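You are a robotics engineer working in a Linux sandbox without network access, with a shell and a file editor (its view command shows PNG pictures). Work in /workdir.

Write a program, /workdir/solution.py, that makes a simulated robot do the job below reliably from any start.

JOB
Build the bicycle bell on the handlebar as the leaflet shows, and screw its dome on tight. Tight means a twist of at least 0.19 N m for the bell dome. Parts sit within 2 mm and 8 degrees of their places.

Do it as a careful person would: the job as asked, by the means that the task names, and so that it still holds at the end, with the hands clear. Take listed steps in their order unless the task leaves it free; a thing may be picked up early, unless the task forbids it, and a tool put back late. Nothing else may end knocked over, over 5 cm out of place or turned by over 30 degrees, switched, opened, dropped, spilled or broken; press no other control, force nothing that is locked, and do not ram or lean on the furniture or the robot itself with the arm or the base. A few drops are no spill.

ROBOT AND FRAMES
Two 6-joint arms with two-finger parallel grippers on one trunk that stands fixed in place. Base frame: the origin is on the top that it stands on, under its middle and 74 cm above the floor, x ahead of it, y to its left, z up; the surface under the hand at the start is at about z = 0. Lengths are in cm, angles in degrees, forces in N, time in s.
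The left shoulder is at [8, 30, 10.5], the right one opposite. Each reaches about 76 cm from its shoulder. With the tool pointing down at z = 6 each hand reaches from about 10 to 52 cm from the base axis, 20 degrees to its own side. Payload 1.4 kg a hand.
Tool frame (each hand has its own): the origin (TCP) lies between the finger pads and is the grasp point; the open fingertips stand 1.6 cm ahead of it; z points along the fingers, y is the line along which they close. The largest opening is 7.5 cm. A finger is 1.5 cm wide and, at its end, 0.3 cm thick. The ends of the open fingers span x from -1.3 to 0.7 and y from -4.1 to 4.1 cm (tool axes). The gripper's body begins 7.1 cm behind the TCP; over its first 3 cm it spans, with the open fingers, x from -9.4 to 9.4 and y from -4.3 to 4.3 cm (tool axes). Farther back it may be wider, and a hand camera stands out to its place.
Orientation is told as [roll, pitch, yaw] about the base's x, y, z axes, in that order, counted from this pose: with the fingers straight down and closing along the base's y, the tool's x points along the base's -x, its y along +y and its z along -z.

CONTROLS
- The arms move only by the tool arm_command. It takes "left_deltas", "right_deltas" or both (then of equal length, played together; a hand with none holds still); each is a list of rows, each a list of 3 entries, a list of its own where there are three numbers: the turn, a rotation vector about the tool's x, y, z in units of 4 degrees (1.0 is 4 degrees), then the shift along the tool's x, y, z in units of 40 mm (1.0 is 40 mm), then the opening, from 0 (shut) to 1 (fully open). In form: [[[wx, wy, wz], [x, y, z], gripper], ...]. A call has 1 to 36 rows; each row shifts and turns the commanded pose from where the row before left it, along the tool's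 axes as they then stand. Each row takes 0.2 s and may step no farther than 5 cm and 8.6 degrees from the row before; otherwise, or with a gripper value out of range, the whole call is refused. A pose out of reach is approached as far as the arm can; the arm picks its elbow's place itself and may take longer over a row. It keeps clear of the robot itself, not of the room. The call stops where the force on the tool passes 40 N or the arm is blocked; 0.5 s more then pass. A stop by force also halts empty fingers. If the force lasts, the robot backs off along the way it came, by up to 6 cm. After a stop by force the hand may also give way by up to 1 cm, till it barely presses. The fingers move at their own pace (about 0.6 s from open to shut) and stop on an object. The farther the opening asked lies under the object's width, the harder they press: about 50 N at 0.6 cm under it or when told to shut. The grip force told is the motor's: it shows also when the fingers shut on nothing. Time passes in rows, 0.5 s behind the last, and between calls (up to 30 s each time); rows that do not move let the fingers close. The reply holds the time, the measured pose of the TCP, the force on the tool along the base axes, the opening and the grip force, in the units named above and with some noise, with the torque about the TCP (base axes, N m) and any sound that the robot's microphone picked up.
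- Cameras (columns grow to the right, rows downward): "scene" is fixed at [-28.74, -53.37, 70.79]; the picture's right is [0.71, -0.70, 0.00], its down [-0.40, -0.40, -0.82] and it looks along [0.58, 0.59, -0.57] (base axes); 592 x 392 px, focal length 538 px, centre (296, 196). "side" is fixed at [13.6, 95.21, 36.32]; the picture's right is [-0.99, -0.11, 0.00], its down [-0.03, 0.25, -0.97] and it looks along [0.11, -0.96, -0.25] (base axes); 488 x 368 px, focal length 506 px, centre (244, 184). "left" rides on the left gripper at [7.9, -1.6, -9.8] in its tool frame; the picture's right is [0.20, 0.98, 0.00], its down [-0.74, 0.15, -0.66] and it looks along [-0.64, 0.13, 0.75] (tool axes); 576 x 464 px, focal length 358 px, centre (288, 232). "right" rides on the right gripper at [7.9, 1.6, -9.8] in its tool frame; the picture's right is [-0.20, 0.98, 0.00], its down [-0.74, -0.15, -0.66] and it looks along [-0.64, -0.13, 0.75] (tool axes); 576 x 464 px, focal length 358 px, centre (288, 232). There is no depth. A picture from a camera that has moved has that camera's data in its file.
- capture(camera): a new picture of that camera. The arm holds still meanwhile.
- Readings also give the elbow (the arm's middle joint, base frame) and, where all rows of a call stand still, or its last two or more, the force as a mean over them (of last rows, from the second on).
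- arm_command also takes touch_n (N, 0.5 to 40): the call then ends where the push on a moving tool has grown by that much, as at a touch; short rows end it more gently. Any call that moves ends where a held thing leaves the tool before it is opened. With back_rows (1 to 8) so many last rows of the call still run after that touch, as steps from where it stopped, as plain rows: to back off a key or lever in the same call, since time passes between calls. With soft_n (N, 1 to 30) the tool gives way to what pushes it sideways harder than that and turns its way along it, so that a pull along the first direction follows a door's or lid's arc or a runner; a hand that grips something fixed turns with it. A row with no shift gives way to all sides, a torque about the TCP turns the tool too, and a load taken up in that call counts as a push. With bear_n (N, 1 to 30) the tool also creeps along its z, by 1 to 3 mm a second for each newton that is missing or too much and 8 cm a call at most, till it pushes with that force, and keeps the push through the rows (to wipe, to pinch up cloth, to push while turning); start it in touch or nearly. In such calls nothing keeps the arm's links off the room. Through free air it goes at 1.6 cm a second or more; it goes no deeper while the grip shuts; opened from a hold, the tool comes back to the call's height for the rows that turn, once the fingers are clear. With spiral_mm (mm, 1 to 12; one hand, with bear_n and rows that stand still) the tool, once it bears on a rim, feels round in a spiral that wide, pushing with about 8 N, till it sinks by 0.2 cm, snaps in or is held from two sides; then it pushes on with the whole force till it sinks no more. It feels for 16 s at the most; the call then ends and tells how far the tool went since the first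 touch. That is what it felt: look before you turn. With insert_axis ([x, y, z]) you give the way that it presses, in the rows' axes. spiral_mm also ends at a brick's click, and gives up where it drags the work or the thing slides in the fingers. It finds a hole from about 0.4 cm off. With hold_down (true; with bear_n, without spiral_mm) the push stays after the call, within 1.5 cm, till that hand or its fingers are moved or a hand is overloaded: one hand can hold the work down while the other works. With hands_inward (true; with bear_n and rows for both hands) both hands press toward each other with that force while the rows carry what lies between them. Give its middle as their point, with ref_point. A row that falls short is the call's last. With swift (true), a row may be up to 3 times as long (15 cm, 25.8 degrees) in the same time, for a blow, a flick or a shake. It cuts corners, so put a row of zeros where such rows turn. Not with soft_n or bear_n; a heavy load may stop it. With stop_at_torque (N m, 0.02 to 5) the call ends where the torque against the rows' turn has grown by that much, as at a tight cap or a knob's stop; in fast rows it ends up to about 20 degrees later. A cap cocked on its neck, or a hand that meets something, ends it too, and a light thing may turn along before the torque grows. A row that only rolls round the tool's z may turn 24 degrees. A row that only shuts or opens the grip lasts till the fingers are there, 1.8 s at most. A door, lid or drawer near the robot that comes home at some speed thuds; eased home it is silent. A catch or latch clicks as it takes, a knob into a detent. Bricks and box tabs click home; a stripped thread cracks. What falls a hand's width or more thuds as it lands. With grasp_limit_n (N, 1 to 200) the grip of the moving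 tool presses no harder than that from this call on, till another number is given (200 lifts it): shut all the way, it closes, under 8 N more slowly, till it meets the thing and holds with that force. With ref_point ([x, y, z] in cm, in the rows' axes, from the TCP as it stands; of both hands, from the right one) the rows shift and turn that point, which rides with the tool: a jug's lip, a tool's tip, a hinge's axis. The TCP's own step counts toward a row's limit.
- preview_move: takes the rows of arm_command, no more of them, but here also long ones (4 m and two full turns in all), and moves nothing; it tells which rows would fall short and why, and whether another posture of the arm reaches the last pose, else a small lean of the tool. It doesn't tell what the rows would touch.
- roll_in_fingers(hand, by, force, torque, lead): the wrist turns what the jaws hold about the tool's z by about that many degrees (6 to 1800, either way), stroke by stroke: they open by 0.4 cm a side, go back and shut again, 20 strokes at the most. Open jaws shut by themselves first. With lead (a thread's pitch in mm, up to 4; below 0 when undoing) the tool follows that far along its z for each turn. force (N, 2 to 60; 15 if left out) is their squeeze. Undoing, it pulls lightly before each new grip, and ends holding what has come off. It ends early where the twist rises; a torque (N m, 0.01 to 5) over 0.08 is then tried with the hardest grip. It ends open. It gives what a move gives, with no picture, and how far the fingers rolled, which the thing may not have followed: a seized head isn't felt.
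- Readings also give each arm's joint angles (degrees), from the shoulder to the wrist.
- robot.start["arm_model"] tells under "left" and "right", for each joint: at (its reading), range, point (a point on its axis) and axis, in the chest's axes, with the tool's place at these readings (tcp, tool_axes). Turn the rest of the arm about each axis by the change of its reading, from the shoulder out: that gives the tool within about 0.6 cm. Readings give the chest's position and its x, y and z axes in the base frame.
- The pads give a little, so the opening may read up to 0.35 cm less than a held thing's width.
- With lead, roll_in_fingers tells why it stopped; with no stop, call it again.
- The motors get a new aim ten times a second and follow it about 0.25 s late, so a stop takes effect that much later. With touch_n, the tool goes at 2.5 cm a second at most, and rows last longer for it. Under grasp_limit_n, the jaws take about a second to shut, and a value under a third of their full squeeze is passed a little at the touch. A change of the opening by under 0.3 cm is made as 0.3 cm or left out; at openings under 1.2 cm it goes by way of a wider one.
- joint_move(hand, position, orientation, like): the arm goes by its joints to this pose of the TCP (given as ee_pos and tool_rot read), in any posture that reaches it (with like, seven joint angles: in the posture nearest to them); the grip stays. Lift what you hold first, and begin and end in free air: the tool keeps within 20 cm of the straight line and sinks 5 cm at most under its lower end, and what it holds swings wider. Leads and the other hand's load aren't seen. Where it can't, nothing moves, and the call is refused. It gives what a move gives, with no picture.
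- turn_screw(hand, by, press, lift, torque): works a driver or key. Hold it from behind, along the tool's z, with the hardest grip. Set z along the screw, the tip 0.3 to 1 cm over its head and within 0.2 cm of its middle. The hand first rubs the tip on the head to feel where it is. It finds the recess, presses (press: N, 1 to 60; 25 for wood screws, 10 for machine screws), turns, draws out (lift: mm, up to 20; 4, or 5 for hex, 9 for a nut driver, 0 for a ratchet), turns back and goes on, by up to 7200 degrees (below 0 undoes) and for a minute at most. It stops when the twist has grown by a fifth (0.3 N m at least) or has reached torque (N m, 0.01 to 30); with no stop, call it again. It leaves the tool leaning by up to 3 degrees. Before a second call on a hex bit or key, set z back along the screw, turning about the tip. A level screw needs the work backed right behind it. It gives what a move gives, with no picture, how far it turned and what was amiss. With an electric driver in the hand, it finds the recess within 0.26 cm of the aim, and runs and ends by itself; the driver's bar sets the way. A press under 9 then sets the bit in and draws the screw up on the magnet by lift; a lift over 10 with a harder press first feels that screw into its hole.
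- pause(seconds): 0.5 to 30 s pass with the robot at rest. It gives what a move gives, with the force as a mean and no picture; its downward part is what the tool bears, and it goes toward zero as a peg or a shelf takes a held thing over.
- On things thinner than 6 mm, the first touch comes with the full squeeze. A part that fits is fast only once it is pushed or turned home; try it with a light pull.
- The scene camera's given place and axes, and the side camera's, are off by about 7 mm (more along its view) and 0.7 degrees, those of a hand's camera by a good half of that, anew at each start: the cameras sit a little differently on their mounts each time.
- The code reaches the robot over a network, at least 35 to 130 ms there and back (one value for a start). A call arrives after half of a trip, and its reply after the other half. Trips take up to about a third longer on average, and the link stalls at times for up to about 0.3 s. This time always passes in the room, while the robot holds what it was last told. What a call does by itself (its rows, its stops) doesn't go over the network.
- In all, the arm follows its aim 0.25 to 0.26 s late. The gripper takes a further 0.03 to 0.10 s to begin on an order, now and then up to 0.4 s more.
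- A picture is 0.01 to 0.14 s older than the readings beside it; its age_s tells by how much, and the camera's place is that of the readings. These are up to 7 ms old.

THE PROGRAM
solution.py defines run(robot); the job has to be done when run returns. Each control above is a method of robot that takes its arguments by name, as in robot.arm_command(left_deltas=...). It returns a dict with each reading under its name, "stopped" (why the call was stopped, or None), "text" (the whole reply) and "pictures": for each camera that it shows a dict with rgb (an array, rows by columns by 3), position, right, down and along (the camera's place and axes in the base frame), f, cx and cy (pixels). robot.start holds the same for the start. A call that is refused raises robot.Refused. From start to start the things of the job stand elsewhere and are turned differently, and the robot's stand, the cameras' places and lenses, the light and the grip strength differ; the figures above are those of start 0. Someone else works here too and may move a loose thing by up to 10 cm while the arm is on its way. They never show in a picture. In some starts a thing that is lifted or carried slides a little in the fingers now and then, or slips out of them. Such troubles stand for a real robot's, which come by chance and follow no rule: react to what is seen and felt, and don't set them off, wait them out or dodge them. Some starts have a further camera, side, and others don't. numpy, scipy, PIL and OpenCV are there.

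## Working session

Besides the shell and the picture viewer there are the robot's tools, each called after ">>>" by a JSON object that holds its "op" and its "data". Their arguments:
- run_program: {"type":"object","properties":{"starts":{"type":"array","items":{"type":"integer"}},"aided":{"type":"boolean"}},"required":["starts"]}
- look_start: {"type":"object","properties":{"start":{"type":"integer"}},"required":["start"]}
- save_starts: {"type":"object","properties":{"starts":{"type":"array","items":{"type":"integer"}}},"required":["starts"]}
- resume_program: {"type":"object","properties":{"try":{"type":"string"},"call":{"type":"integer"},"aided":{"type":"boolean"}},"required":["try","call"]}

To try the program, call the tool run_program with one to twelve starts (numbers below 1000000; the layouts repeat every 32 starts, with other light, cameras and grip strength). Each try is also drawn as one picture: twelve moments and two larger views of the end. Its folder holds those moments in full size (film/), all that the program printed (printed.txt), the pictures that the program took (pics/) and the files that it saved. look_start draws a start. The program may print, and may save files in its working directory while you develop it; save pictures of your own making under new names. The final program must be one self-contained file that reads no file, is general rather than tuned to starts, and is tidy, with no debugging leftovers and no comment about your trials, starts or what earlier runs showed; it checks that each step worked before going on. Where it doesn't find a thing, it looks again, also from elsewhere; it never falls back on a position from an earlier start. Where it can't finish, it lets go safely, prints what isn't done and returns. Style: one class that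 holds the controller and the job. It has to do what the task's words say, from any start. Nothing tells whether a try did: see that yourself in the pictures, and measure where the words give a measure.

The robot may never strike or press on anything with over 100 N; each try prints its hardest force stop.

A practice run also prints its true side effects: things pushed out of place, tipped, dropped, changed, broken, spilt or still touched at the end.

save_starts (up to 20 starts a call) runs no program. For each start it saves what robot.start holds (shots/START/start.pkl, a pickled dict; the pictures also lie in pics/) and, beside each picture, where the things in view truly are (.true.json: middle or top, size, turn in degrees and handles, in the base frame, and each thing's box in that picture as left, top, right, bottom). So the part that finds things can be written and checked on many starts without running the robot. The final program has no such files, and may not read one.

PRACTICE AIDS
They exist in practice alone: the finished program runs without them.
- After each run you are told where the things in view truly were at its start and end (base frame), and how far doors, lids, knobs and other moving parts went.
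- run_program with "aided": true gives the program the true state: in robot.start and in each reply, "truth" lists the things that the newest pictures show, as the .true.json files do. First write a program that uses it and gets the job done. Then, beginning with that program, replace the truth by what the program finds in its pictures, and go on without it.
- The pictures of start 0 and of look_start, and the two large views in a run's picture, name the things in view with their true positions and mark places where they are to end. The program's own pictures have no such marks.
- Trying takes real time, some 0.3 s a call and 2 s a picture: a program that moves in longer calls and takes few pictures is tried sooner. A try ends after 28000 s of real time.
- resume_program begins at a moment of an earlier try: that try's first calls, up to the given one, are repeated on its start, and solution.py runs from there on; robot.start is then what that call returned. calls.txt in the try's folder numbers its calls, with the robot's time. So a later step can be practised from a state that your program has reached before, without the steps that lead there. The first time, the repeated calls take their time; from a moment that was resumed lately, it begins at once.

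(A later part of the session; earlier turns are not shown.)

```bash
cd /workdir/dev; sed -n 1,420p p5_job.py
```

```text
# ------------------------------------------------------------------------------------------------ job

import sys; sys.path.insert(0, '/workdir/dev'); np.set_printoptions(linewidth=200, suppress=True, precision=2)  # dbg
HOVER = 3.5  # how high over a grasp or a seat the hand stops to look
PARKING = (17, -15, 14)  # the stance of an idle hand
OPEN_HAND, IDLE_ARM = finger_shape(WIDEST), shape(disc(9, 0, 40, 'plain', step=9))
APART = 6  # how far from the meeting a hand begins and ends a hand-over
STEP = .22  # the length of a step when feeling downward
PULL = np.array([1, 1, 1, .25, .25, 0])  # how far the command is led aside meanwhile, at the most
TIGHT = .19  # N m; the twist is read with the wrist's friction in it, so it is taken to twice that


class Trouble(Exception):
    """A step didn't come off, and may be tried again."""


class Failure(Exception):
    """The job can't be finished."""


class BellBuilder:
    """Moves the two arms, keeps track of where things are, and builds the bell."""

    def __init__(self, robot):
        self.robot = robot
        self.reading = robot.start
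        self.arms = {hand: arm_model(robot.start, hand) for hand in HANDS}
        self.active = HANDS[0]
        self.places = {}
        self.last_known = np.eye(4)
        self.seated = []
        self.sightings = []
        self.tried = []
        self.fixtures = shape(
            prism(oblong(150, 150), -5, 0, 'plain', step=50), disc(6.5, 0, 12, 'plain'), disc(3.5, 12, 90, 'plain'),
            *[disc(4.3, 0, 35, 'plain', arm.foot[:2]) for arm in self.arms.values()])
        self.table = self.unseen = None

    def say(self, *a): getattr(self.robot, 'say', print)(f'{self.reading["time_s"]:6.1f} #{getattr(self.robot, "n", 0)}', *[np.round(x, 2) if isinstance(x, (float, np.floating, np.ndarray)) else x for x in a])  # dbg
    # -- moving

    def joints(self, hand):
        return np.array(self.reading[hand + '_joint angles'])[JOINTS]

    def width(self, hand):
        return self.reading[hand + '_gripper_width']

    def holds(self, hand):
        """Tells whether something keeps the fingers from closing as far as they are told."""
        return self.width(hand) > self.arms[hand].opening + .2

    def correction(self, hand, q):
        """From where the tool is read to where it truly is, at these joint readings."""
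        arm = self.arms[hand]
        return arm.drift @ forward(arm, q + arm.offsets)[0] @ inv(forward(arm, q)[0])

    def tool(self, hand):
        return self.correction(hand, self.joints(hand)) @ read_tool(self.reading, hand)

    def rows(self, hand, path):
        arm = self.arms[hand]
        aims = inv(self.correction(hand, inverse(arm, path)[0] - arm.offsets)) @ path
        steps = twist(inv(np.concatenate([[read_tool(self.reading, hand)], aims[:-1]])) @ aims) / 4
        return [[step[:3].tolist(), step[3:].tolist(), arm.opening / WIDEST] for step in steps]

    def command(self, hand, rows, **options):
        self.active = hand
        try:
            self.reading = self.robot.arm_command(**{hand + '_deltas': rows}, **options)
        except self.robot.Refused as refusal:
            raise Trouble(f'a move was refused: {refusal}')
        return self.reading['stopped']

    def stay(self, hand, count=1, **options):
        return self.command(hand, [[[0, 0, 0], [0, 0, 0], self.arms[hand].opening / WIDEST]] * count, **options)

    def follow(self, hand, path, **options):
        """Moves through these poses. A stop is a trouble, unless an option asks for it: then True is returned."""
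        self.arms[hand].parked = False
        while len(path):
            path = np.r_[between(self.tool(hand), path[0], 4.), path[1:]]
            stopped, path = self.command(hand, self.rows(hand, path[:36]), **options), path[36:]
            if self.arms[hand].held and not self.holds(hand):
                raise Trouble(f'the {self.arms[hand].held.name} has slipped out of the fingers')
            if stopped and options:
                return True
            if stopped or not options and norm(self.reading[hand + '_force']) > 15:
                raise Trouble(stopped or f'the {hand} hand has run into something')

    def move(self, hand, goal, step=1.):
        self.follow(hand, between(self.tool(hand), goal, step))

    def draw_back(self, hand):
        tool = self.tool(hand)
        self.follow(hand, through([tool, drawn(tool, RISE), drawn(tool, HOVER)], .8))

    def settle(self, hand, goal, within=.05, tries=4):
        """Moves to a pose in free air, and makes up for what the soft joints leave."""
        for _ in range(tries):
            self.move(hand, goal, .6)
            miss = gap(goal, self.tool(hand))
            if norm(miss[3:5]) < within and abs(miss[5]) < 3 * within and norm(miss[:3]) < 1:
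                break
            if norm(self.reading[hand + '_force']) > 6:
                raise Trouble(f'the {hand} hand is caught on something')

    def lower(self, hand, goal, past=0.):
        """Comes down onto a pose, or so far past it, in small steps; the joints stick if they have to reverse.

        Where the hand bears on something first, it eases off. Returns how high over the pose it got to.
        """
        pull, lag = np.zeros(6), 0
        while lag < 2:
            here = self.tool(hand)
            miss = gap(goal, here)
            if miss[5] > past - .05:
                self.say('lower free', miss)  # dbg
                return -miss[5]
            step = np.clip(pull + miss / 2, -PULL, PULL) - pull
            pull, step[5] = pull + step, max(.6 * (miss[5] - past) - .04, -STEP)
            self.move(hand, nudged(here, step))
            sunk = (here - self.tool(hand))[2, 3]
            lag -= step[5] + sunk
            if sunk < .06 and self.reading[hand + '_force'][2] > 3.5:
                break
        here = self.tool(hand)
        self.say('lower bears', gap(goal, here), lag, self.reading[hand + '_force'][2])  # dbg
        self.move(hand, shifted(here, Z * np.clip(lag - .1, 0, .7)))
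        return (here - goal)[2, 3]

    def grip(self, hand, opening, **options):
        self.arms[hand].opening = min(opening, WIDEST)
        self.stay(hand, **options)

    def placed(self, *but):
        return [(SHAPES[name], T) for name, T in self.places.items() if name not in but]

    def obstacles(self, hand, *but):
        """What a hand has to keep clear of; the other one will be parked, unless it holds a part."""
        other = partner(hand)
        beside = (whole_hand(self.tool(other), self.width(other)) if self.arms[other].held else
                  [(IDLE_ARM, pose(shift=carry(self.stance(other, *PARKING), Z * TIP)))])
        return [(self.fixtures, np.eye(4)), *beside, *self.placed(*but)]

    def room(self, hand, tools, opening, *but, enough=3.):
        return hand_room(tools, opening, self.obstacles(hand, *but), enough)

    def can_hold(self, hand, place):
        """Tells whether the hand can bring its part to this place, as it holds it now."""
        arm = self.arms[hand]
        tool = place @ inv(arm.held.T)
        return inverse(arm, tool)[1] > 1 and self.room(hand, tool, arm.held.width + .15, enough=1) > -.25

    def raised(self, hand, T, height):
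        """T lifted to this height, if lower, and leaning outward as far as the arm needs for that."""
        arm = self.arms[hand]
        outward = unit((T[:3, 3] - arm.foot) * [1, 1, 0])
        leans = np.outer(np.arange(0, 44, 4), np.cross(outward, Z))
        poses = nudged(T, np.c_[leans, np.tile(Z * max(height - T[2, 3], 0), (len(leans), 1))])
        q, spare = inverse(arm, poses)
        best = np.minimum(spare, 2).argmax()
        return (poses[best], q[best]) if spare[best] > -1 else (T, inverse(arm, T)[0])

    def route(self, hand, here, goal, back, height):
        """A way that keeps to this height, and leaves and nears low poses so far along the fingers."""
        start, end = (backed(T, back * (T[2, 3] < 9)) for T in (here, goal))
        (a, q_a), (b, q_b) = self.raised(hand, start, height), self.raised(hand, end, height)
        way = forward(self.arms[hand], np.linspace(q_a, q_b, 41))[0]
        size = np.abs(twist(inv(way[:-1]) @ way[1:]))
        count = int(40 * max(norm(size[:, :3], axis=1).max() / 7, norm(size[:, 3:], axis=1).max() / 3.5)) + 1
        way = forward(self.arms[hand], np.linspace(q_a, q_b, count + 1)[1:])[0]
        return np.concatenate([through([here, start, a], 1.5), way, through([b, end, goal], 1.5)])

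    def travel(self, hand, goal):
        """Goes to a pose in free air by the lowest way that keeps clear."""
        arm, routes = self.arms[hand], []
        arm.drift = np.eye(4)
        here = self.tool(hand)
        for back, height in product((0, 5), (0, 6, 9, 13, 16, 20)):
            path = self.route(hand, here, goal, back, height)
            probes = through([here, *path], 1.)
            room = self.room(hand, probes, max(arm.opening, self.width(hand)))
            if arm.held:
                load = carry(probes @ arm.held.T, SHAPES[arm.held.name].points[::15])
                room = np.minimum(room, clearance(load, self.obstacles(hand)))
            from_end = np.minimum(*(norm(probes[:, :3, 3] - T[:3, 3], axis=1) * .3 + end
                                    for T, end in ((here, room[0]), (goal, room[-1]))))
            routes.append((np.minimum(room - np.minimum(from_end - .2, 2), 0).min(), -len(routes), path))
            if routes[-1][0] == 0:
                break
        if max(r[0] for r in routes) < -.5: self.say('tight route', np.array([r[0] for r in routes]), room.min())  # dbg
        self.follow(hand, max(routes)[2])

    def stance(self, hand, radius, bearing, height, lean=0, roll=0):
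        """A tool pose told from the arm's foot; bearing and roll count toward the robot's middle."""
        foot = self.arms[hand].foot
        inward = -np.sign(foot[1])
        return (pose(Z * bearing * inward, foot) @ pose(-Y * lean, [radius, 0, height])
                @ pose(Z * roll * inward) @ DOWN)

    def park(self, hand):
        if not self.arms[hand].parked:
            self.travel(hand, self.stance(hand, *PARKING))
            self.arms[hand].parked = True

    def go(self, hand, goal):
        """Travels with one hand, the other being out of the way."""
        self.park(partner(hand))
        self.travel(hand, goal)

    # -- looking

    def look(self, hand):
        pic = picture(self.robot.capture(camera=hand)['pictures'][hand])
        pic.hand, pic.q, pic.read = hand, self.joints(hand), read_tool(self.reading, hand)
        pic.fingers = finger_shape(self.width(hand))
        return self.repose(pic)

    def repose(self, pic):
        """Brings the place of a picture's camera up to date with the calibration."""
        pic.tool = self.correction(pic.hand, pic.q) @ pic.read
        pic.T, pic.screens = pic.tool @ self.arms[pic.hand].mount, [(pic.fingers, pic.tool)]
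        return pic

    def sight(self, name, pic):
        """Looks for the bell or the board in a picture, and keeps what it shows for the calibration."""
        for blob in blobs(pic, name)[:1]:
            found = search(name, pic, blob, UPRIGHT, 0, [3, 3, 10, 3, 3, 2])
            if found.match > LOOKS[name].match and found.share > .3:
                doubt = 9 * inv(found.sureness + .01 * np.eye(6)) + np.diag(np.square([.3, .3, .3, .12, .12, .12]))
                self.sightings.append(NS(name=name, hand=pic.hand, q=pic.q, merit=found.match * found.share,
                                         T=inv(self.correction(pic.hand, pic.q)) @ found.T,
                                         weight=np.linalg.cholesky(inv(doubt)).T))

    def calibrate(self):
        """Finds the joints' zero errors under which the bell and the board show level, and the bell at one place."""
        def misses(unknown):
            self.arms['left'].offsets, self.arms['right'].offsets = unknown[:6], unknown[6:12]
            self.places['bell'] = pose(Z * unknown[12], [*unknown[13:], TABLE_TO_FLOOR])
            out = [unknown[:12]]
            for seen in self.sightings:
                T = self.correction(seen.hand, seen.q) @ seen.T
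                if seen.name == 'board':
                    self.places['board'] = pose(Z * heading(T[:3, 0]), T[:3, 3] * [1, 1, 0])
                miss = seen.weight @ gap(self.places[seen.name], T)
                out.append(miss / (1 + miss @ miss / 16) ** .4)
            return np.concatenate(out)

        self.sightings.sort(key=lambda seen: seen.merit)
        bell = [seen.T for seen in self.sightings if seen.name == 'bell'][-1]
        guess = np.r_[np.zeros(12), heading(bell[:3, 0]), bell[:2, 3]]
        misses(least_squares(misses, guess, xtol=1e-3, ftol=1e-3).x)

    def stand(self, name, spot):
        """The height of the part's stand on the board if it is at this spot, else 0."""
        if name not in STANDS or 'board' not in self.places:
            return 0
        return STANDS[name][2] * (norm(np.abs(carry(inv(self.places['board']), spot)[:2]) - STANDS[name][:2]) < 1.5)

    def floor(self, name, spot):
        """The height of what a part at this spot would lie on."""
        heights = np.arange(0, 2.2, .05)
        column = (spot * [1, 1, 0] + np.outer(heights, Z))[:, None]
        return heights[clearance(column, self.placed('leaflet', *PARTS)) < .02].max(initial=self.stand(name, spot))

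    def grounded(self, name, T, way=Z):
        """T set straight if it is near a way that the part may lie, and moved along this way till it rests."""
        for rest in LOOKS[name].rests:
            up = T[:3, :3] @ lying(name, rest)[2, :3]
            if angle(up, Z) < 5:
                T = nudged(T, np.r_[np.degrees(np.cross(up, Z)), 0, 0, 0])
        points, way, stand = carry(T, SHAPES[name].points[::3]), way / way[2], self.stand(name, T[:3, 3])
        if stand and T[2, 2] > .99:
            return shifted(T, way * (stand - points[:, 2].min()))
        rises, ground = np.arange(-1.2, 1, .02), [(self.fixtures, np.eye(4)), *self.placed(name, 'leaflet')]
        free = clearance(points + np.outer(rises, way)[:, None], ground, .1) > -.08
        return shifted(T, way * min(rises[1:][free[1:] & ~free[:-1]] + .07, key=abs, default=0))

    def spot(self, name, pic, rests=None, least=0.):
        """Looks for a loose part anywhere in a picture; returns its merit if that is over the least."""
        others, finds = self.placed(name, 'board'), []
        for blob in blobs(pic, name)[:6]:
            if not hidden([(self.fixtures, np.eye(4)), *others], pic.T[:3, 3], blob.spot[None] + Z * .3, .25)[0]:
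                finds += [search(name, pic, blob, rest, self.floor(name, blob.spot), [4, 4, 15, 2, 2, .4], others)
                          for rest in rests or LOOKS[name].rests]
                best = max(finds, key=merit)
                self.say('   rests', name, np.array([merit(f) for f in finds]), least)  # dbg
                if merit(best) > max(LOOKS[name].match, least):
                    self.places[name] = self.grounded(name, best.T, best.T[:3, 3] - pic.T[:3, 3])
                    self.say('spotted', name, best.match, best.share, twist(best.T))  # dbg
                    return merit(best)

    def spot_astray(self, name, pic):
        """Looks for a part that lies anyhow on the bell's base."""
        middle, look = self.places['bell'][:3, 3] + Z * .7, LOOKS[name]
        patch = NS(pixel=project(pic, middle), scale=3 / look.span * pic.f / norm(middle - pic.T[:3, 3]))
        best = max((search(name, pic, patch, rest, TABLE_TO_FLOOR + rise, [15, 15, 15, 2, 2, .4], self.placed(name))
                    for rest in look.rests for rise in (0, .8)), key=merit)
        self.say('astray', name, best.match, best.share, twist(inv(self.places['bell']) @ best.T))  # dbg
        self.robot.show(pic, [(name, best.T), ('bell', self.places['bell'])], 'astray')  # dbg
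        if merit(best) > look.match:
            self.places[name] = self.grounded(name, best.T, best.T[:3, 3] - pic.T[:3, 3])
            return True

    def in_view(self, hand, tool):
        """How well the hand's camera would show each point of the table from this pose."""
        lens = self.arms[hand].lens
        lens.T = tool @ self.arms[hand].mount
        shown = framed(lens, project(lens, self.table), 30)
        shown[shown] = ~hidden([(OPEN_HAND, tool), *self.placed(*PARTS, 'board')], lens.T[:3, 3], self.table[shown], .8)
        return shown * np.minimum(26 / norm(self.table - lens.T[:3, 3], axis=1), 1) ** 3

    def near(self, place, distance):
        """How near each point of the table is to a place, from 1 down to 0."""
        return np.exp(-norm((self.table - place[:3, 3])[:, :2], axis=1) / distance)

    def repeats(self, tools):
        """How often a hand has been sent to each of these poses to look for a part or to take it."""
        return sum((norm(tools[..., :3, 3] - T[:3, 3], axis=-1) < 1) & (np.abs(tools - T)[..., :3, :3] < .3).all((-1, -2))
                   for T in self.tried)

    def find(self, names, doubt):
        """Looks about until these parts are spotted, first where the doubt about the table is greatest."""
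        views = []
        for hand in HANDS * any(name not in self.places for name in names):
            tools = np.array([self.stance(hand, radius, bearing, height, lean, roll)
                              for (radius, height, lean), bearing, roll in product(
                                  ((19, 13, 0), (27, 12, 0), (35, 10, 0), (43, 11, 20), (50, 12, 35)),
                                  range(-45, 91, 15), (-80, 0, 80))])
            tools = tools[(inverse(self.arms[hand], tools)[1] > 3) & (self.room(hand, tools, WIDEST) > 2)]
            views += [NS(hand=hand, tool=tool, shows=self.in_view(hand, tool) / (1 + self.repeats(tool)))
                      for tool in tools]
        for _ in range(30):
            if all(name in self.places for name in names):
                break
            views.sort(key=lambda view: view.shows @ doubt * (.6 if self.arms[view.hand].parked else 1))
            view = views.pop()
            self.tried.append(view.tool)
            self.arms[view.hand].opening = WIDEST
            self.go(view.hand, view.tool)
            pic, doubt = self.look(view.hand), doubt * (1 - .85 * view.shows)
            for name in names:
                if name not in self.places:
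                    self.spot(name, pic)
        return True

    def survey(self):
        """Measures the cameras' and the joints' errors, and finds what the same pictures show."""
        pics, outlooks = [], []
        for hand, arm in self.arms.items():
            self.go(hand, self.stance(hand, 25, 0, 24, 55))
            outlooks.append(self.look(hand))
            arm.mount, match = camera_on_tool(outlooks[-1])
            for radius, bearing, roll in ((24, 30, 0), (26, 60, 0), (30, 55, -70), (30, 35, 70), (28, 40, 110)):
                self.go(hand, self.stance(hand, radius, bearing, 15, 0, roll))
                pics.append(self.look(hand))
                for name in ('bell', 'board'):
                    self.sight(name, pics[-1])
        if not any(seen.name == 'bell' for seen in self.sightings):
            raise Trouble('the base of the bell is not to be seen')
        self.calibrate()
        bell, (across, along) = self.places['bell'], BENCH
        self.places['leaflet'] = find_leaflet(
            [picture(self.robot.start['pictures']['scene']), *map(self.repose, outlooks + pics)], bell)
        self.fixtures = shape(self.fixtures, *[prism(oblong(50, 50, at=at), -10, 90, 'plain', T=bell, step=50) for at in (
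            (across + 50, -49), (across + 50, 49), (0, along + 55), (0, -along - 55))])
        self.table = carry(bell, np.mgrid[-across:across:3, -along:along:3, -6:-5].reshape(3, -1).T)
        self.unseen = np.prod([1 - .85 * self.in_view(pic.hand, pic.tool) for pic in pics], 0) * self.near(bell, 25)
        for name in PARTS:
            best = 0
            for pic in pics:
                if best < 1.25 * LOOKS[name].match:
                    best = self.spot(name, pic, least=best) or best
        return True

    # -- planning

    def efforts(self, hand, name, poses, slacks):
        """How awkward each grasp is on a part in each of these poses and like yaws; the more so if it was tried.

        The joints' limits, the tilt, the room beside the fingers and the camera's line of sight count.
        """
        part, arm = PARTS[name], self.arms[hand]
        tools = (poses[:, None] @ pose(np.outer(part.alike, Z)))[:, :, None] @ part.grasps.tools
        tilt, effort = angle(tools[..., :3, 2], -Z), np.full(tools.shape[:3], np.inf)
        sight = np.linspace(arm.mount[:3, 3], Z * (HOVER + TIP), 16)[:-2]
        for width in set(part.grasps.widths):
            k = (tilt < 45) & (part.grasps.widths == width) & (norm(tools[..., :3, 3] - arm.foot, axis=-1) < 60)
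            if k.any():
                spare = inverse(arm, np.array([tools[k], shifted(tools[k], Z * HOVER), drawn(tools[k], HOVER)]))[1].min(0)
                k[k], spare = spare > 2, spare[spare > 2]
                way, itself = np.array([tools[k], drawn(tools[k], RISE)]), [(SHAPES[name], np.eye(4))]
                room = np.min([hand_room(inv(poses)[np.nonzero(k)[0]] @ way, width + SLACK, itself, 1.2),
                               *[self.room(hand, way, width + slack, name, enough=1.2) for slack in slacks]], (0, 1))
                seen = clearance(carry(drawn(tools[k], HOVER), sight), self.placed(name), 1)
                effort[k] = (2 / spare + (tilt[k] / 35) ** 2 + np.exp(np.minimum(-room / .1, 20))
                             + 2 * ramp(seen, .3, -.3))
        repeats = self.repeats(tools)
        return effort * (1 + repeats) + repeats ** 2 / 2

    def rate(self, name, poses, *slacks):
        """The same for both hands and the best of the like yaws, and the part's poses in that yaw."""
        poses = np.array(poses)
        effort = np.array([self.efforts(hand, name, poses, slacks) for hand in HANDS])
        return effort.min(2), poses[:, None] @ pose(np.multiply.outer(np.take(PARTS[name].alike, effort.argmin(2)), Z))

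    def free_spots(self, name):
        """Free spots on the table: two that both hands reach, and one for each."""
        spots = np.mgrid[10:44:1.5, -40:40:1.5, 0:1].reshape(3, -1).T
        columns = spots[:, None] + np.outer((.5, 2, 5), Z)
        free = np.minimum(clearance(columns, self.placed(name), 12), norm(spots, axis=1) - 8)
        strain = [np.maximum(np.abs(norm(spots - arm.foot, axis=1) - 32) - 7, 0) for arm in self.arms.values()]
        chosen = []
        for needed in ((1, 1), (1, 1), (1, 0), (0, 1)):
            ease = np.sqrt(free.clip(0)) - .15 * (needed @ np.array(strain)) - .005 * np.abs(spots[:, 1])
            chosen.append(spots[ease.argmax()])
            free = free * (norm(spots - chosen[-1], axis=1) > 4)
        return chosen
```

```bash
cd /workdir/dev; sed -n 421,760p p5_job.py
```

```text
    def resting_place(self, hand):
        """A free spot for the held part, which lies upright there if the grasp allows."""
        arm, name = self.arms[hand], self.arms[hand].held.name
        spins = pose(np.outer(PARTS[name].alike, Z))
        lays = np.concatenate([lying(name, rest) @ spins for rest in LOOKS[name].rests])
        lay = lays[np.maximum(angle((lays @ inv(arm.held.T))[:, :3, 2], -Z), 38).argmin()]
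        places = np.array([pose(Z * yaw, spot) @ lay for spot in self.free_spots(name) for yaw in range(0, 360, 15)])
        tools = places @ inv(arm.held.T)
        spare = np.minimum(inverse(arm, tools)[1], inverse(arm, shifted(tools, Z * HOVER))[1])
        room = self.room(hand, tools, arm.held.width + RELEASE, enough=1)
        return places[(np.minimum(spare, 12) + 20 * room + np.repeat((4, 4, 0, 0), len(places) // 4)).argmax()]

    def plan(self, name):
        """The first leg of the easiest way to the seat.

        The part may be put down to be taken anew, or handed over in the air to be turned upright.
        """
        part = PARTS[name]
        stops = [self.places[name], self.places['bell'] @ part.seat]
        ratings = [self.rate(name, stops[:1], SLACK), self.rate(name, stops[1:], 0, RELEASE)]
        for detour in (False, True):
            if detour:
                stops += [pose(Z * yaw, spot) for spot in self.free_spots(name)
                          for yaw in range(0, LOOKS[name].yaws, 30)]
                ratings.append(self.rate(name, stops[2:], SLACK))
            effort, places = (np.concatenate(rated, 1) for rated in zip(*ratings))
            effort[:, 1, ~part.grasps.seats] = np.inf
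            to_go = np.where(np.arange(len(stops)) == 1, 0, np.inf)
            for _ in range(3 * detour):
                to_go = np.minimum(to_go, 1 + (effort + (effort + to_go[:, None]).min(1, keepdims=True)).min((0, 2)))
            total = effort[:, :1] + effort + to_go[:, None]
            total[:, 0] = np.inf
            if total.min() < 2.5:
                break
        for h, g in zip(*np.unravel_index(effort[:, 0].argsort(axis=None)[:40], effort[:, 0].shape)):
            if effort[h, 0, g] + 5 < total.min():
                handing = takeovers(name, part.grasps.tools[g], part.grasps.widths[g])[2]
                total[h, 0, g] = effort[h, 0, g] + 5 + np.sort(handing)[:5].mean()
        if total.min() > 100:
            raise Trouble(f'there is no way to take hold of the {name}')
        h, stop, g = np.unravel_index(total.argmin(), total.shape)
        self.say('plan', name, HANDS[h], 'stop', stop, 'total', total.min(), 'efforts', effort[h, 0, g], effort[h, stop, g], 'pick', twist(places[h, 0, g] @ part.grasps.tools[g] @ inv(DOWN)), 'put', twist(places[h, stop, g] @ part.grasps.tools[g] @ inv(DOWN)), 'w', part.grasps.widths[g])  # dbg
        return NS(hand=HANDS[h], width=part.grasps.widths[g], grasp=part.grasps.tools[g], goal=places[h, stop, g],
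                  taking=inv(stops[0]) @ places[h, 0, g] @ part.grasps.tools[g], hands_over=stop == 0, seats=stop == 1)

    def meeting_efforts(self, giver, places, grasps):
        """How awkward it is to hand the held part over in these poses, to these grasps."""
        tools = {giver: places @ inv(self.arms[giver].held.T), partner(giver): places @ grasps}
        from_bell = norm(places[:, :2, 3] - self.places['bell'][:2, 3], axis=1)
        effort = places[:, 2, 3] / 8 + 2 * ramp(from_bell, 9, 3)
        for hand, T in tools.items():
            effort[(T[:, 2, 2] > .2) | (angle(T[:, :3, 2], places[:, :3, 3] - self.arms[hand].foot) > 110)] = np.inf
        for (hand, T), back in product(tools.items(), (0, APART)):
            free = effort < 1e4
            effort[free] += np.exp((6 - inverse(self.arms[hand], backed(T[free], back))[1]) / 6)
        for (hand, T), back in product(tools.items(), (0, APART)):
            free = effort < 1e4
            room = hand_room(backed(T[free], back), 4, [(self.fixtures, np.eye(4)), *self.placed()])
            effort[free] += np.exp(np.minimum((1.5 - room) / .5, 20))
        return effort

    def meeting(self, giver):
        """Where the other hand can take the held part over: its pose in the air, the grasp and the width."""
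        held, dice = self.arms[giver].held, np.random.default_rng(0)
        grasps, widths, handing = takeovers(held.name, inv(held.T), held.width)
        giving, points = [(finger_shape(held.width), inv(held.T))], SHAPES[held.name].points[::20]
        handing += [3 * hidden(giving, eye[:3, 3], points, 0).mean() for eye in grasps @ self.arms[partner(giver)].mount]
        k = dice.choice(np.flatnonzero(handing < handing.min() + .7), 20000)
        places = pose(Rotation.from_quat(dice.normal(size=(len(k), 4))).as_rotvec(degrees=True),
                      dice.uniform((14, -20, 5), (42, 20, 24), (len(k), 3)))
        for spread in (3, 2, 1, 0):
            effort = handing[k] + self.meeting_efforts(giver, places, grasps[k])
            best = np.repeat(effort.argsort()[:20], 40)
            k, places = k[best], nudged(places[best], spread * dice.normal(0, (5, 5, 5, 1, 1, 1), (len(best), 6)))
        self.say('meeting', effort.min(), handing[k[0]], places[0, :3, 3], *[(T[:3, 2].round(1), T[:3, 0].round(1)) for T in (places[0] @ inv(held.T), places[0] @ grasps[k[0]])], widths[k[0]])  # dbg
        if effort.min() > 100:
            raise Trouble(f'the {held.name} cannot be handed over')
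        return places[0], grasps[k[0]], widths[k[0]]

    # -- handling

    def correct(self, pic, seen, known):
        """Takes the difference between where a thing is seen and where it is for the hand's error in this posture."""
        arm = self.arms[pic.hand]
        arm.drift = known @ inv(seen) @ arm.drift
        self.repose(pic)

    def anchor(self, name, pic, spread):
        """Corrects the hand's place by the bell or the board, if the picture shows enough of it for so great a change."""
        held, known = self.arms[pic.hand].held, self.places[name]
        screens = self.placed('bell', 'board', 'leaflet') + ([(SHAPES[held.name], pic.tool @ held.T)] if held else [])
        found = max((fit(SHAPES[name], known, pic, spread, reaches, screens)
                     for reaches in (WIDE, (24, 18, 13) + WIDE)), key=lambda found: found.match)
        self.say('anchor', name, found.match, found.share, gap(found.T, known))  # dbg
        if found.match > LOOKS[name].match * np.clip(norm((found.T - known)[:3, 3]), .35, 1) and found.share > .15:
            self.correct(pic, found.T, known)
            return True

    def check_hold(self, pic):
        """Measures how the part sits in the fingers, and tells whether it is to be seen there.

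        How deep it sits is known better by touch than by a picture.
        """
        held, axes = self.arms[pic.hand].held, pic.tool[:3, :3]
        body, before, screens = in_hand(SHAPES[held.name]), pic.tool @ held.T, self.placed('leaflet', 'board')
        tight = [.1, .3, .1, .1, .03, .01] if held.name == 'dome' else [.5, 1, 2, .1, .03, .01]
        found = measure(body, pic, before, tight, [3, 8, 5, .3, .04, .015], screens, axes)
        self.say('hold', held.name, found.note[:2], gap(inv(pic.tool) @ found.T, held.T), self.robot.true(held.name, found.T, pic))  # dbg
        if found.match < .6 * LOOKS[held.name].match:
            tip = carry(pic.tool, Z * TIP)
            starts = [pose(axis * turn, tip) @ shifted(before, -tip)
                      for axis in (axes[:, 1], before[:3, 2]) for turn in range(-48, 49, 12)]
            moved = max((fit(body, slide(body, T, pic, 20, screens)[1], pic, [3, 10, 10, .5, .05, .04], WIDE[2:],
                             screens, T, axes) for T in starts), key=lambda found: found.match)
            self.say('moved?', moved.match, gap(inv(pic.tool) @ moved.T, held.T))  # dbg
            found = moved if moved.match > found.match + .12 else found
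        self.robot.show(pic, [(held.name, found.T), ('bell', self.places['bell'])], 'hold')  # dbg
        held.T = inv(pic.tool) @ found.T
        return found.match > .4 * LOOKS[held.name].match

    def close_in(self, name):
        """Brings an open hand over a part, following it if it isn't where it was. Returns the leg of its way."""
        for _ in range(6):
            leg, before = self.plan(name), self.places[name]
            self.tried.append(before @ leg.taking)
            self.arms[leg.hand].opening = opening = min(leg.width + SLACK, WIDEST)
            self.go(leg.hand, drawn(before @ leg.taking, HOVER))
            pic = self.look(leg.hand)
            for fixed in sorted({'board', 'bell'} & set(self.places), reverse=True):
                if clearance(before[None, :3, 3], [(SHAPES[fixed], self.places[fixed])], 6) < 6:
                    self.anchor(fixed, pic, [.05, .05, .7, .5, .5, .1])
            found = measure(SHAPES[name], pic, before, [1, 1, 10, 1, 1, .1], [8, 8, 10, 1, 1, .4],
                            self.placed(name, 'board'))
            self.say('hover', name, found.note, found.share, gap(found.T, before))  # dbg
            self.robot.show(pic, [(name, found.T)], 'hover')  # dbg
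            others = [rest for rest in LOOKS[name].rests if angle(lying(name, rest)[2, :3], found.T[2, :3]) > 20]
            if self.spot(name, pic, others if found.match > .8 * LOOKS[name].match else None, merit(found) + .03):
                continue
            if found.match < .6 * LOOKS[name].match:
                raise Trouble(f'the {name} is no longer where it was')
            self.places[name] = place = self.grounded(name, found.T)
            self.correct(pic, pose(shift=found.T[:3, 3]), pose(shift=place[:3, 3]))
            room, planned = self.room(leg.hand, np.array([place, before]) @ leg.taking, opening, name)
            miss = gap(place, before)
            if norm(miss[:3]) < 10 and norm(miss[3:]) < 1.5 and room > min(planned, 0) - .1:
                return leg
        raise Trouble(f'the {name} could not be measured')

    def feel_height(self, hand, tool):
        """Learns the hand's true height by touching the nearest flat and free spot with the open fingertips."""
        arm, width = self.arms[hand], self.width(hand)
        lowest, hover = min(carry(tool, hull_points(width)), key=lambda point: point[2]), drawn(tool, HOVER)
        asides = np.mgrid[-4:4.1:.5, -4:4.1:.5, 0:1].reshape(3, -1).T
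        shifts = np.concatenate([asides + Z * (level - lowest[2]) for level in (0, BOARD_TOP)])
        ground = [(self.fixtures, np.eye(4)), *self.placed('bell', 'leaflet', *PARTS)]
        shifts = shifts[(clearance((lowest + shifts - Z * .5)[:, None], ground) < -.45) & (shifts[:, 2] > -2.5)
                        & (inverse(arm, shifted(hover, shifts * [1, 1, 0]))[1] > 2)
                        & (self.room(hand, shifted(tool, shifts + Z * .5), width, enough=1.2) > .2)]
        for shift in shifts[norm(shifts, axis=1).argsort()]:
            touch = shifted(tool, shift)
            way = [hover, shifted(hover, shift * [1, 1, 0]), drawn(touch, RISE)]
            if self.room(hand, through(way, .5), width, enough=1.2).min() > .2:
                self.follow(hand, through(way, .7))
                error = -self.lower(hand, touch, .9)
                self.say('touch', shift, error, 'drift', twist(arm.drift))  # dbg
                arm.drift = shifted(arm.drift, Z * error * (abs(error) < .8))
                if norm(shift[:2]):
                    self.follow(hand, through([self.tool(hand), *way[::-1]], .8))
                return
        self.say('no touch')  # dbg

    def pinch(self, hand, width):
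        """Shuts the fingers, and tells whether they have met something of this width."""
        self.grip(hand, max(width - .9, 0))
        self.say('grip', self.width(hand), self.reading[hand + '_finger_force'])  # dbg
        return abs(self.width(hand) + .15 - width) < .3

    def take(self, name, leg):
        """Comes down round a part and shuts the fingers on it."""
        hand, tool = leg.hand, self.places[name] @ leg.taking
        self.move(hand, shifted(tool, Z * .6))
        if norm(gap(tool, self.tool(hand))[3:5]) > .6:
            raise Trouble(f'the hand does not get to the {name}')
        if self.lower(hand, tool) > .3:
            raise Trouble(f'a finger has come down on something by the {name}')
        if not self.pinch(hand, leg.width):
            raise Trouble(f'the fingers missed the {name}')
        off = twist(inv(self.tool(hand)) @ tool) * [0, 1, 0, 1, 0, 1]
        self.say('off', off)  # dbg
        self.arms[hand].held = NS(name=name, width=self.width(hand), T=pose(off[:3], off[3:]) @ inv(leg.grasp))
        del self.places[name]

    def pick(self, name):
        """Takes a part up, and returns the leg of its way that the grasp is meant for."""
        leg = self.close_in(name)
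        hand, before = leg.hand, self.places[name]
        self.feel_height(hand, before @ leg.taking)
        self.move(hand, drawn(before @ leg.taking, 1.3), .5)
        pic = self.look(hand)
        found = measure(in_hand(SHAPES[name]), pic, before, [.5, .5, 5, .5, .5, .01], [8, 8, 5, .5, .5, .02],
                        self.placed(name, 'board'))
        self.say('close', name, found.note[:2], found.share, gap(found.T, before))  # dbg
        self.robot.show(pic, [(name, found.T)], 'close'); self.say('true', self.robot.true(name, found.T, pic))  # dbg
        if found.match < .7 * LOOKS[name].match:
            raise Trouble(f'the {name} is not between the fingers')
        self.places[name] = found.T
        self.take(name, leg)
        self.draw_back(hand)
        return leg

    def find_again(self, name):
        """Looks for a part that is missing, first where it was last known to be."""
        bell, last = self.places['bell'], self.last_known
        if norm((last - bell)[:2, 3]) > 5 or last[2, 3] < TABLE_TO_FLOOR - 1:
            self.find([name], .02 + self.near(last, 7))
        if name not in self.places:
            self.places[name] = bell @ PARTS[name].seat
            if not any(self.inspect(name, pic) or self.spot(name, pic) or self.spot_astray(name, pic)
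                       for pic in self.views_of(name)):
                del self.places[name]
                self.find([name], .02 + self.near(bell, 7))
        if name not in self.places:
            raise Failure(f'the {name} is nowhere to be seen')

    def let_go(self, hand):
        arm = self.arms[hand]
        self.places[arm.held.name], arm.held = self.tool(hand) @ arm.held.T, None
        self.grip(hand, self.width(hand) + .15 + RELEASE)
        self.draw_back(hand)

    def put_down(self, hand, place):
        """Lays the held part at this place on the table."""
        held = self.arms[hand].held
        goal = place @ inv(held.T)
        self.go(hand, shifted(goal, Z * HOVER))
        self.check_hold(self.look(hand))
        if self.can_hold(hand, place):
            goal = place @ inv(held.T)
        goal = shifted(goal, -Z * carry(goal @ held.T, SHAPES[held.name].corners)[:, 2].min())
        self.move(hand, shifted(goal, Z * .8))
        self.lower(hand, goal, 1.)
        self.let_go(hand)
        self.places[held.name] = self.grounded(held.name, self.places[held.name])

    def view_partner(self, hand):
        """Corrects the hand's place by a picture of the other hand and of the part that it holds."""
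        pic, other = self.look(hand), partner(hand)
        held, tool = self.arms[other].held, self.tool(other)
        body, fingers = in_hand(SHAPES[held.name]), finger_shape(self.width(other), inv(held.T))
        both, place = shape(body, fingers), tool @ held.T
        starts = [place, slide(both, place, pic, 36)[1], slide(body, place, pic, 36, [(fingers, place)])[1]]
        found = max((fit(both, T, pic, [1, 1, 1, .4, .4, .4], reaches, (), place)
                     for T in starts for reaches in (NARROW, WIDE)), key=lambda found: found.match)
        self.say('partner', found.match, found.share, gap(found.T, place))  # dbg
        if found.match > .25:
            self.correct(pic, found.T, place)
        found = measure(body, pic, place, [1, 1, 1, .05, .05, .05], [3, 3, 3, .2, .2, .2], [(fingers, place)])
        self.say('offered', found.note[:2], found.share, gap(found.T, place))  # dbg
        self.robot.show(pic, [(held.name, found.T), (fingers, place)], 'offered')  # dbg
        if found.match > .7 * LOOKS[held.name].match:
            self.correct(pic, found.T, place)

    def hand_over(self, giver):
        """Passes the held part to the other hand, which lays it down upright."""
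        taker, held = partner(giver), self.arms[giver].held
        self.check_hold(self.look(giver))
        place, grasp, width = self.meeting(giver)
        self.go(giver, place @ inv(held.T))
        self.check_hold(self.look(giver))
        place = self.tool(giver) @ held.T
        self.arms[taker].opening = min(width + SLACK, WIDEST)
        self.travel(taker, backed(place @ grasp, APART))
        for back in (HOVER, 1.8):
            self.settle(taker, backed(place @ grasp, back), .1, 2)
            self.view_partner(taker)
        self.robot.snapshot(self)  # dbg
        for back in (0, -.3):
            self.settle(taker, backed(place @ grasp, back), .1, 3)
            self.robot.capture(camera=taker)  # dbg
            if self.pinch(taker, width):
                break
            self.grip(taker, width + SLACK)
        else:
            raise Trouble(f'the other hand missed the {held.name}')
        taken = NS(name=held.name, width=self.width(taker), T=inv(self.tool(taker)) @ self.tool(giver) @ held.T)
        self.arms[taker].held, self.arms[giver].held = taken, None
        self.grip(giver, held.width + .15 + RELEASE)
        self.move(giver, backed(self.tool(giver), APART), .7)
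        if not self.holds(taker):
            raise Trouble(f'the {held.name} fell as it was handed over')
        self.put_down(taker, self.resting_place(taker))

    def miss(self, hand, goal):
        """The step that takes the held part to a pose on the bell, in the bell's frame."""
        return gap(goal, inv(self.places['bell']) @ self.tool(hand) @ self.arms[hand].held.T)

    def view_bell(self, hand):
        """Corrects the hand's place by a picture of the bell, and the hold on a part with it."""
        pic = self.look(hand)
        if not self.anchor('bell', pic, [.5, .5, 1, .5, .5, .5]):
            raise Trouble('the base of the bell is not to be seen')
        if self.arms[hand].held and not self.check_hold(pic):
            raise Trouble(f'the {self.arms[hand].held.name} is not to be seen in the fingers')
        return pic

    def line_up(self, hand, seat, height, within):
        """Brings the held part over its seat by sight, its underside at this height over the bell's floor."""
        held, over = self.arms[hand].held, shifted(seat, Z * (height - seat[2, 3]))
        for _ in range(4):
            if not self.can_hold(hand, self.places['bell'] @ seat):
                raise Trouble(f'the {held.name} has turned too far in the fingers')
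            self.settle(hand, self.places['bell'] @ over @ inv(held.T), within * .7)
            self.view_bell(hand)
            miss = self.miss(hand, over)
            self.say('line up', height, miss)  # dbg
            if norm(miss[3:5]) < within and norm(miss[:3]) < 2:
                return
        if norm(miss[3:5]) > within + .25 or norm(miss[:3]) > 5:
            raise Trouble(f'the {held.name} could not be lined up')

    def on_pin(self, hand, seat):
        """Tells whether the held part has gone onto its pin.

        If it stands on the pin's top instead, its height there tells how far off its distance from the camera is.
        """
        pic, held = self.view_bell(hand), self.arms[hand].held
        miss, length = self.miss(hand, seat), PARTS[held.name].entry - seat[2, 3]
        sunk = length + miss[5]
        self.say('home?', miss)  # dbg
        if sunk > min(length / 2, .42):
            return miss[5] < .4 and norm(miss[3:5]) < .35
        ray = (pic.tool @ held.T - pic.T)[:3, 3]
        held.T = inv(pic.tool) @ shifted(pic.tool @ held.T, ray * np.clip(sunk, -.5, .5) / ray[2])
        return False

    def seat(self, hand, seat, fasten):
        """Brings the held part onto its pin, again and again till fasten tells that it is on."""
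        held, bell = self.arms[hand].held, self.places['bell']
        over, wide = PARTS[held.name].entry + .45, shifted(seat, .4 * unit(seat[:3, 3] * [1, 1, 0]))
```

```bash
cd /workdir/dev; sed -n 761,1045p p5_job.py
```

```text
        self.go(hand, bell @ shifted(wide, Z * HOVER) @ inv(held.T))
        self.line_up(hand, wide, POST_TOP + .6, .2)
        self.move(hand, bell @ shifted(wide, Z * (over + .15 - seat[2, 3])) @ inv(held.T), .5)
        for aside in (0, 0, .1, -.1, 0, .17, -.17):  # along the tool's x, of which its camera tells least
            aim = shifted(seat, aside * (seat @ inv(held.T))[:3, 0] * [1, 1, 0])
            self.line_up(hand, aim, over, .07)
            self.robot.snapshot(self)  # dbg
            self.lower(hand, bell @ aim @ inv(held.T), .5)
            if fasten():
                return
            self.move(hand, shifted(self.tool(hand), Z * (self.miss(hand, seat)[5] + over + .3 - seat[2, 3])), .5)
        raise Trouble(f'the {held.name} would not go on')

    def inspect(self, name, pic):
        """Measures how a part sits on its pin. Returns its turn and its height from the seat, or None if unseen."""
        part = PARTS[name]
        seats = self.places['bell'] @ part.seat @ pose(np.outer(part.alike, Z))
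        seat = seats[norm(gap(seats, self.places[name])[:, :3], axis=1).argmin()]
        yaws = range(-80, 81, 20) if name in TURNING else (0,)
        starts = [shifted(seat, Z * height) @ pose(Z * yaw)
                  for height in np.arange(0, part.entry - part.seat[2, 3], .4) for yaw in yaws]
        found = max((fit(in_hand(SHAPES[name]), T, pic, [2, 2, 10, .02, .02, .15], WIDE[1:], self.placed(name))
                     for T in starts), key=lambda found: found.match * min(found.share, .2))
        off = gap(found.T, seat)
        self.say('inspect', name, found.match, found.share, off)  # dbg
        self.robot.show(pic, [(name, found.T), ('bell', self.places['bell'])], 'seated')  # dbg
        if found.match > .7 * LOOKS[name].match and found.share > .15 and norm(off[3:5]) < .2:
            self.places[name] = nudged(seat, off * [0, 0, name in TURNING, 0, 0, off[5] > .15])
            return NS(seat=seat, turn=off[2] * (name in TURNING), height=off[5])

    def views_of(self, name):
        """Yields pictures of a part on the bell: from where the hand is, then from the places that show it best."""
        pic, place, views = self.look(self.active), self.places[name], []
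        if self.anchor('bell', pic, [.5, .5, 1, .5, .5, .5]):
            yield pic
        for hand, arm in self.arms.items():
            tools = pose(np.outer(range(0, 360, 30), Z), place[:3, 3] * [1, 1, 0] + Z * 14) @ DOWN
            for tool in tools[(inverse(arm, tools)[1] > 3) & (self.room(hand, tools, WIDEST) > 1)]:
                arm.lens.T = tool @ arm.mount
                share = edges(SHAPES[name], place, arm.lens, [(OPEN_HAND, tool), *self.placed(name)]).share
                views.append(NS(hand=hand, tool=tool, share=share))
        for _ in range(3):
            view = max(views, key=lambda view: view.share / (1 + self.repeats(view.tool)))
            self.tried.append(view.tool)
            self.arms[view.hand].opening = WIDEST
            self.go(view.hand, view.tool)
            yield self.view_bell(view.hand)

    def take_seated(self, name, hand, taking, width):
        """Takes hold of a part that is on its pin."""
        tool = self.places[name] @ taking
        self.tried.append(tool)
        self.arms[hand].opening = width + NEAR
        self.go(hand, drawn(tool, HOVER))
        for distance in (HOVER, 1.5):
            self.settle(hand, drawn(tool, distance), .08)
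            self.view_bell(hand)
        self.take(name, NS(hand=hand, taking=taking, grasp=taking, width=width))

    def reseat(self, name, seat, anew):
        """Turns a part that is on its pin to its place and lets it down, or else puts it on anew."""
        part, here = PARTS[name], self.places[name]
        effort = np.array([self.efforts(hand, name, np.array([here, seat]), (0, NEAR)).max(0) for hand in HANDS])
        h, spin, g = np.unravel_index(effort.argmin(), effort.shape)
        hand, taking = HANDS[h], pose(Z * part.alike[spin]) @ part.grasps.tools[g]
        self.say('reseat', name, hand, anew, effort.min(), twist(here @ taking @ inv(DOWN)), part.grasps.widths[g])  # dbg
        if effort.min() > 30:
            raise Trouble(f'there is no room to set the {name} right')
        self.take_seated(name, hand, taking, part.grasps.widths[g])
        if anew:
            self.move(hand, shifted(self.tool(hand), Z * HOVER), .7)
            return self.fit_on(hand, seat)
        held, level = self.arms[hand].held, shifted(seat, Z * (here - seat)[2, 3])
        try:
            self.follow(hand, between(here, level, 1., 3.) @ inv(held.T))
            self.lower(hand, seat @ inv(held.T))
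        finally:
            self.let_go(hand)

    def set_right(self, name):
        """Makes sure that a part sits down on its seat and points the right way."""
        was_high = False
        for _ in range(5):
            found = next(filter(None, (self.inspect(name, pic) for pic in self.views_of(name))), None)
            if not found:
                raise Trouble(f'the {name} is not on its pin')
            is_high = found.height > .17 and name not in self.seated
            if abs(found.turn) < 3.5 and not is_high:
                return True
            self.reseat(name, found.seat, is_high and was_high)
            was_high = is_high and not was_high
        raise Trouble(f'the {name} does not stay in its place')

    def fit_on(self, hand, place):
        """Puts the held part on its pin and leaves it there."""
        seat = inv(self.places['bell']) @ place
        self.seat(hand, seat, lambda: self.on_pin(hand, seat))
        self.let_go(hand)
        self.robot.snapshot(self)  # dbg

    # -- screwing

    def stroke(self, hand):
        """The hand's poses on the dome, clockwise, over the longest arc that it can turn."""
        arm, dome = self.arms[hand], PARTS['dome']
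        tools = self.places['bell'] @ pose(np.outer(range(360, -360, -7), Z)) @ dome.seat @ dome.grasps.tools[0]
        spare = np.minimum(inverse(arm, tools)[1], inverse(arm, shifted(tools, Z * HOVER))[1])
        free = (spare > 4) & (self.room(hand, tools, 2 * DOME_RADIUS + NEAR, *PARTS) > 0)
        return max(np.split(tools, np.flatnonzero(~free)), key=len)[1:]

    def round_post(self, hand, turns):
        """The tool's poses when it is turned clockwise about the post by these angles."""
        bell = self.places['bell']
        return bell @ pose(np.outer(turns, -Z)) @ inv(bell) @ self.tool(hand)

    def is_fast(self, hand):
        """Tries with a light pull whether the held part is fast."""
        low = self.tool(hand)[2, 3]
        for count in range(1, 12):
            self.move(hand, shifted(self.tool(hand), Z * .25))
            if self.tool(hand)[2, 3] > low + .4:
                return False
            if self.reading[hand + '_force'][2] < -5:
                break
        self.say('fast', count, self.tool(hand)[2, 3] - low, self.reading[hand + '_force'][2])  # dbg
        self.move(hand, shifted(self.tool(hand), -Z * .15 * count))
        return True

    def start_thread(self, hand, stroke):
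        """Turns the dome a little while pressing it on the post; tells whether the thread took."""
        self.stay(hand, 2, bear_n=7)
        self.follow(hand, self.round_post(hand, 7 * np.arange(1, min(len(stroke), 15))), bear_n=7, stop_at_torque=.3)
        self.say('start', self.miss(hand, PARTS['dome'].seat)[3:], self.reading[hand + '_force'], self.reading[hand + '_wrist_torque'])  # dbg
        return self.is_fast(hand)

    def along(self, hand, stroke):
        """How far along the stroke the hand is."""
        return norm(gap(stroke, self.tool(hand))[:, :3], axis=1).argmin()

    def grip_anew(self, hand, stroke):
        self.grip(hand, 2 * DOME_RADIUS + NEAR)
        self.follow(hand, np.r_[between(self.tool(hand), stroke[self.along(hand, stroke)], 1.),
                                stroke[self.along(hand, stroke)::-1]])
        self.settle(hand, stroke[0], .12, 2)
        self.grip(hand, 0, grasp_limit_n=25)
        if abs(self.width(hand) + .15 - 2 * DOME_RADIUS) > .4:
            raise Trouble('the fingers missed the dome')

    def tighten(self, hand):
        """Turns on in small steps till the twist is well over what is asked."""
        twists = [0]
        while len(twists) < 30 and np.mean(twists[-2:]) < 2 * TIGHT:
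            self.follow(hand, self.round_post(hand, [1.5] * 4))
            twists.append(self.reading[hand + '_wrist_torque'][2])
        self.say('twists', np.array(twists))  # dbg
        return np.mean(twists[-2:]) >= 2 * TIGHT

    def set_dome_on(self, hand):
        """Sets the held dome on the post, and starts its thread."""
        stroke = self.stroke(hand)
        seat = inv(self.places['bell']) @ stroke[0] @ inv(PARTS['dome'].grasps.tools[0])
        self.seat(hand, seat, lambda: self.start_thread(hand, stroke))

    def retake_dome(self):
        """Takes hold of the dome on the post, and makes sure that its thread has taken. Returns the hand."""
        hand = max(HANDS, key=lambda hand: len(self.stroke(hand)))
        stroke = self.stroke(hand)
        self.take_seated('dome', hand, inv(self.places['dome']) @ stroke[0], 2 * DOME_RADIUS)
        if not self.start_thread(hand, stroke):
            raise Trouble('the dome is not on its thread')
        return hand

    def screw_tight(self, hand):
        """Screws the started dome down, stroke by stroke, and leaves it."""
        self.arms[hand].held, self.places['dome'] = None, self.places['bell'] @ PARTS['dome'].seat
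        self.robot.snapshot(self)  # dbg
        stroke = self.stroke(hand)
        turned = 7 * self.along(hand, stroke)
        while turned < 6 * 360:
            self.grip_anew(hand, stroke)
            stopped = self.follow(hand, stroke[1:], stop_at_torque=.18)
            turned += 7 * max(self.along(hand, stroke), 10)
            self.say('stroke', turned, self.reading[hand + '_force'], self.reading[hand + '_wrist_torque'])  # dbg
            if stopped:
                self.grip_anew(hand, stroke)
                if self.tighten(hand):
                    self.grip(hand, 2 * DOME_RADIUS + NEAR)
                    self.draw_back(hand)
                    return True
        raise Trouble('the dome does not get tight')

    # -- the job

    def is_on_pin(self, name):
        off = gap(self.places[name], self.places['bell'] @ PARTS[name].seat)
        return norm(off[3:5]) < .2 and abs(off[5]) < PARTS[name].entry and self.places[name][2, 2] > .95

    def advance(self, name):
        """Takes a part one leg nearer to its seat, and tells whether it is now in place."""
        try:
            self.robot.snapshot(self)  # dbg
            if name not in self.places:
                self.find_again(name)
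            if self.is_on_pin(name):
                return self.screw_tight(self.retake_dome()) if name == 'dome' else self.set_right(name)
            leg = self.pick(name)
            if leg.hands_over:
                self.hand_over(leg.hand)
            elif not leg.seats:
                self.put_down(leg.hand, leg.goal)
            elif name == 'dome':
                self.set_dome_on(leg.hand)
                return self.screw_tight(leg.hand)
            else:
                self.fit_on(leg.hand, leg.goal)
                return self.set_right(name)
        except Trouble:
            self.last_known = self.places.pop(name, self.tool(self.active))
            raise

    def free_hands(self):
        """Draws the hands out of the work, and lays down what one of them still holds."""
        for hand, arm in sorted(self.arms.items(), key=lambda item: bool(item[1].held)):
            if not self.holds(hand):
                arm.held = None
            if not arm.parked:
                if not arm.held:
                    self.grip(hand, self.width(hand) + .15 + RELEASE)
                if self.arms[partner(hand)].held:
                    self.move(hand, backed(self.tool(hand), HOVER), .7)
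                elif self.tool(hand)[2, 3] < 12:
                    self.draw_back(hand)
            if arm.held:
                self.put_down(hand, self.resting_place(hand))

    def persist(self, tries, step, *arguments):
        """Repeats a step till it tells that it is through; after a trouble the hands are freed first."""
        troubled = False
        for _ in range(tries):
            try:
                if troubled:
                    self.free_hands()
                    troubled = False
                if step(*arguments):
                    return True
            except Trouble as trouble:
                self.say('TROUBLE', trouble)  # dbg
                troubled = True
        return False

    def assemble(self):
        if not self.places:  # dbg
            for hand in HANDS:  # dedent
                self.move(hand, shifted(self.tool(hand), [-10, 0, 3]), 3)  # dedent
            if not self.persist(2, self.survey):  # dedent
                raise Failure('the base of the bell was not found')  # dedent
            self.persist(2, self.find, PARTS, self.unseen)  # dedent
        for name in list(PARTS)[len(self.seated):]:
            if not self.persist(12, self.advance, name):
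                raise Failure(f'the {name} could not be put on')
            self.seated.append(name)
            if name in ('bridge', 'dome') and not self.persist(2, self.set_right, 'lever'):
                print(f'After the {name}, the lever may not point the right way.')
                self.persist(2, self.withdraw)

    def withdraw(self):
        self.free_hands()
        for hand in sorted(HANDS, key=lambda hand: hand != self.active):
            self.park(hand)
        return True

    def build(self):
        try:
            self.assemble()
        except (Failure, Trouble) as failure:
            print(f'Stopped: {failure}. Not done: {", ".join(name for name in PARTS if name not in self.seated)}.')
        self.persist(3, self.withdraw)



def run(robot):
    robot = __import__('logged').Logged(robot, globals())  # dbg
    try:  # dbg
        BellBuilder(robot).build()  # dedent
    finally: robot.save()  # dbg
```

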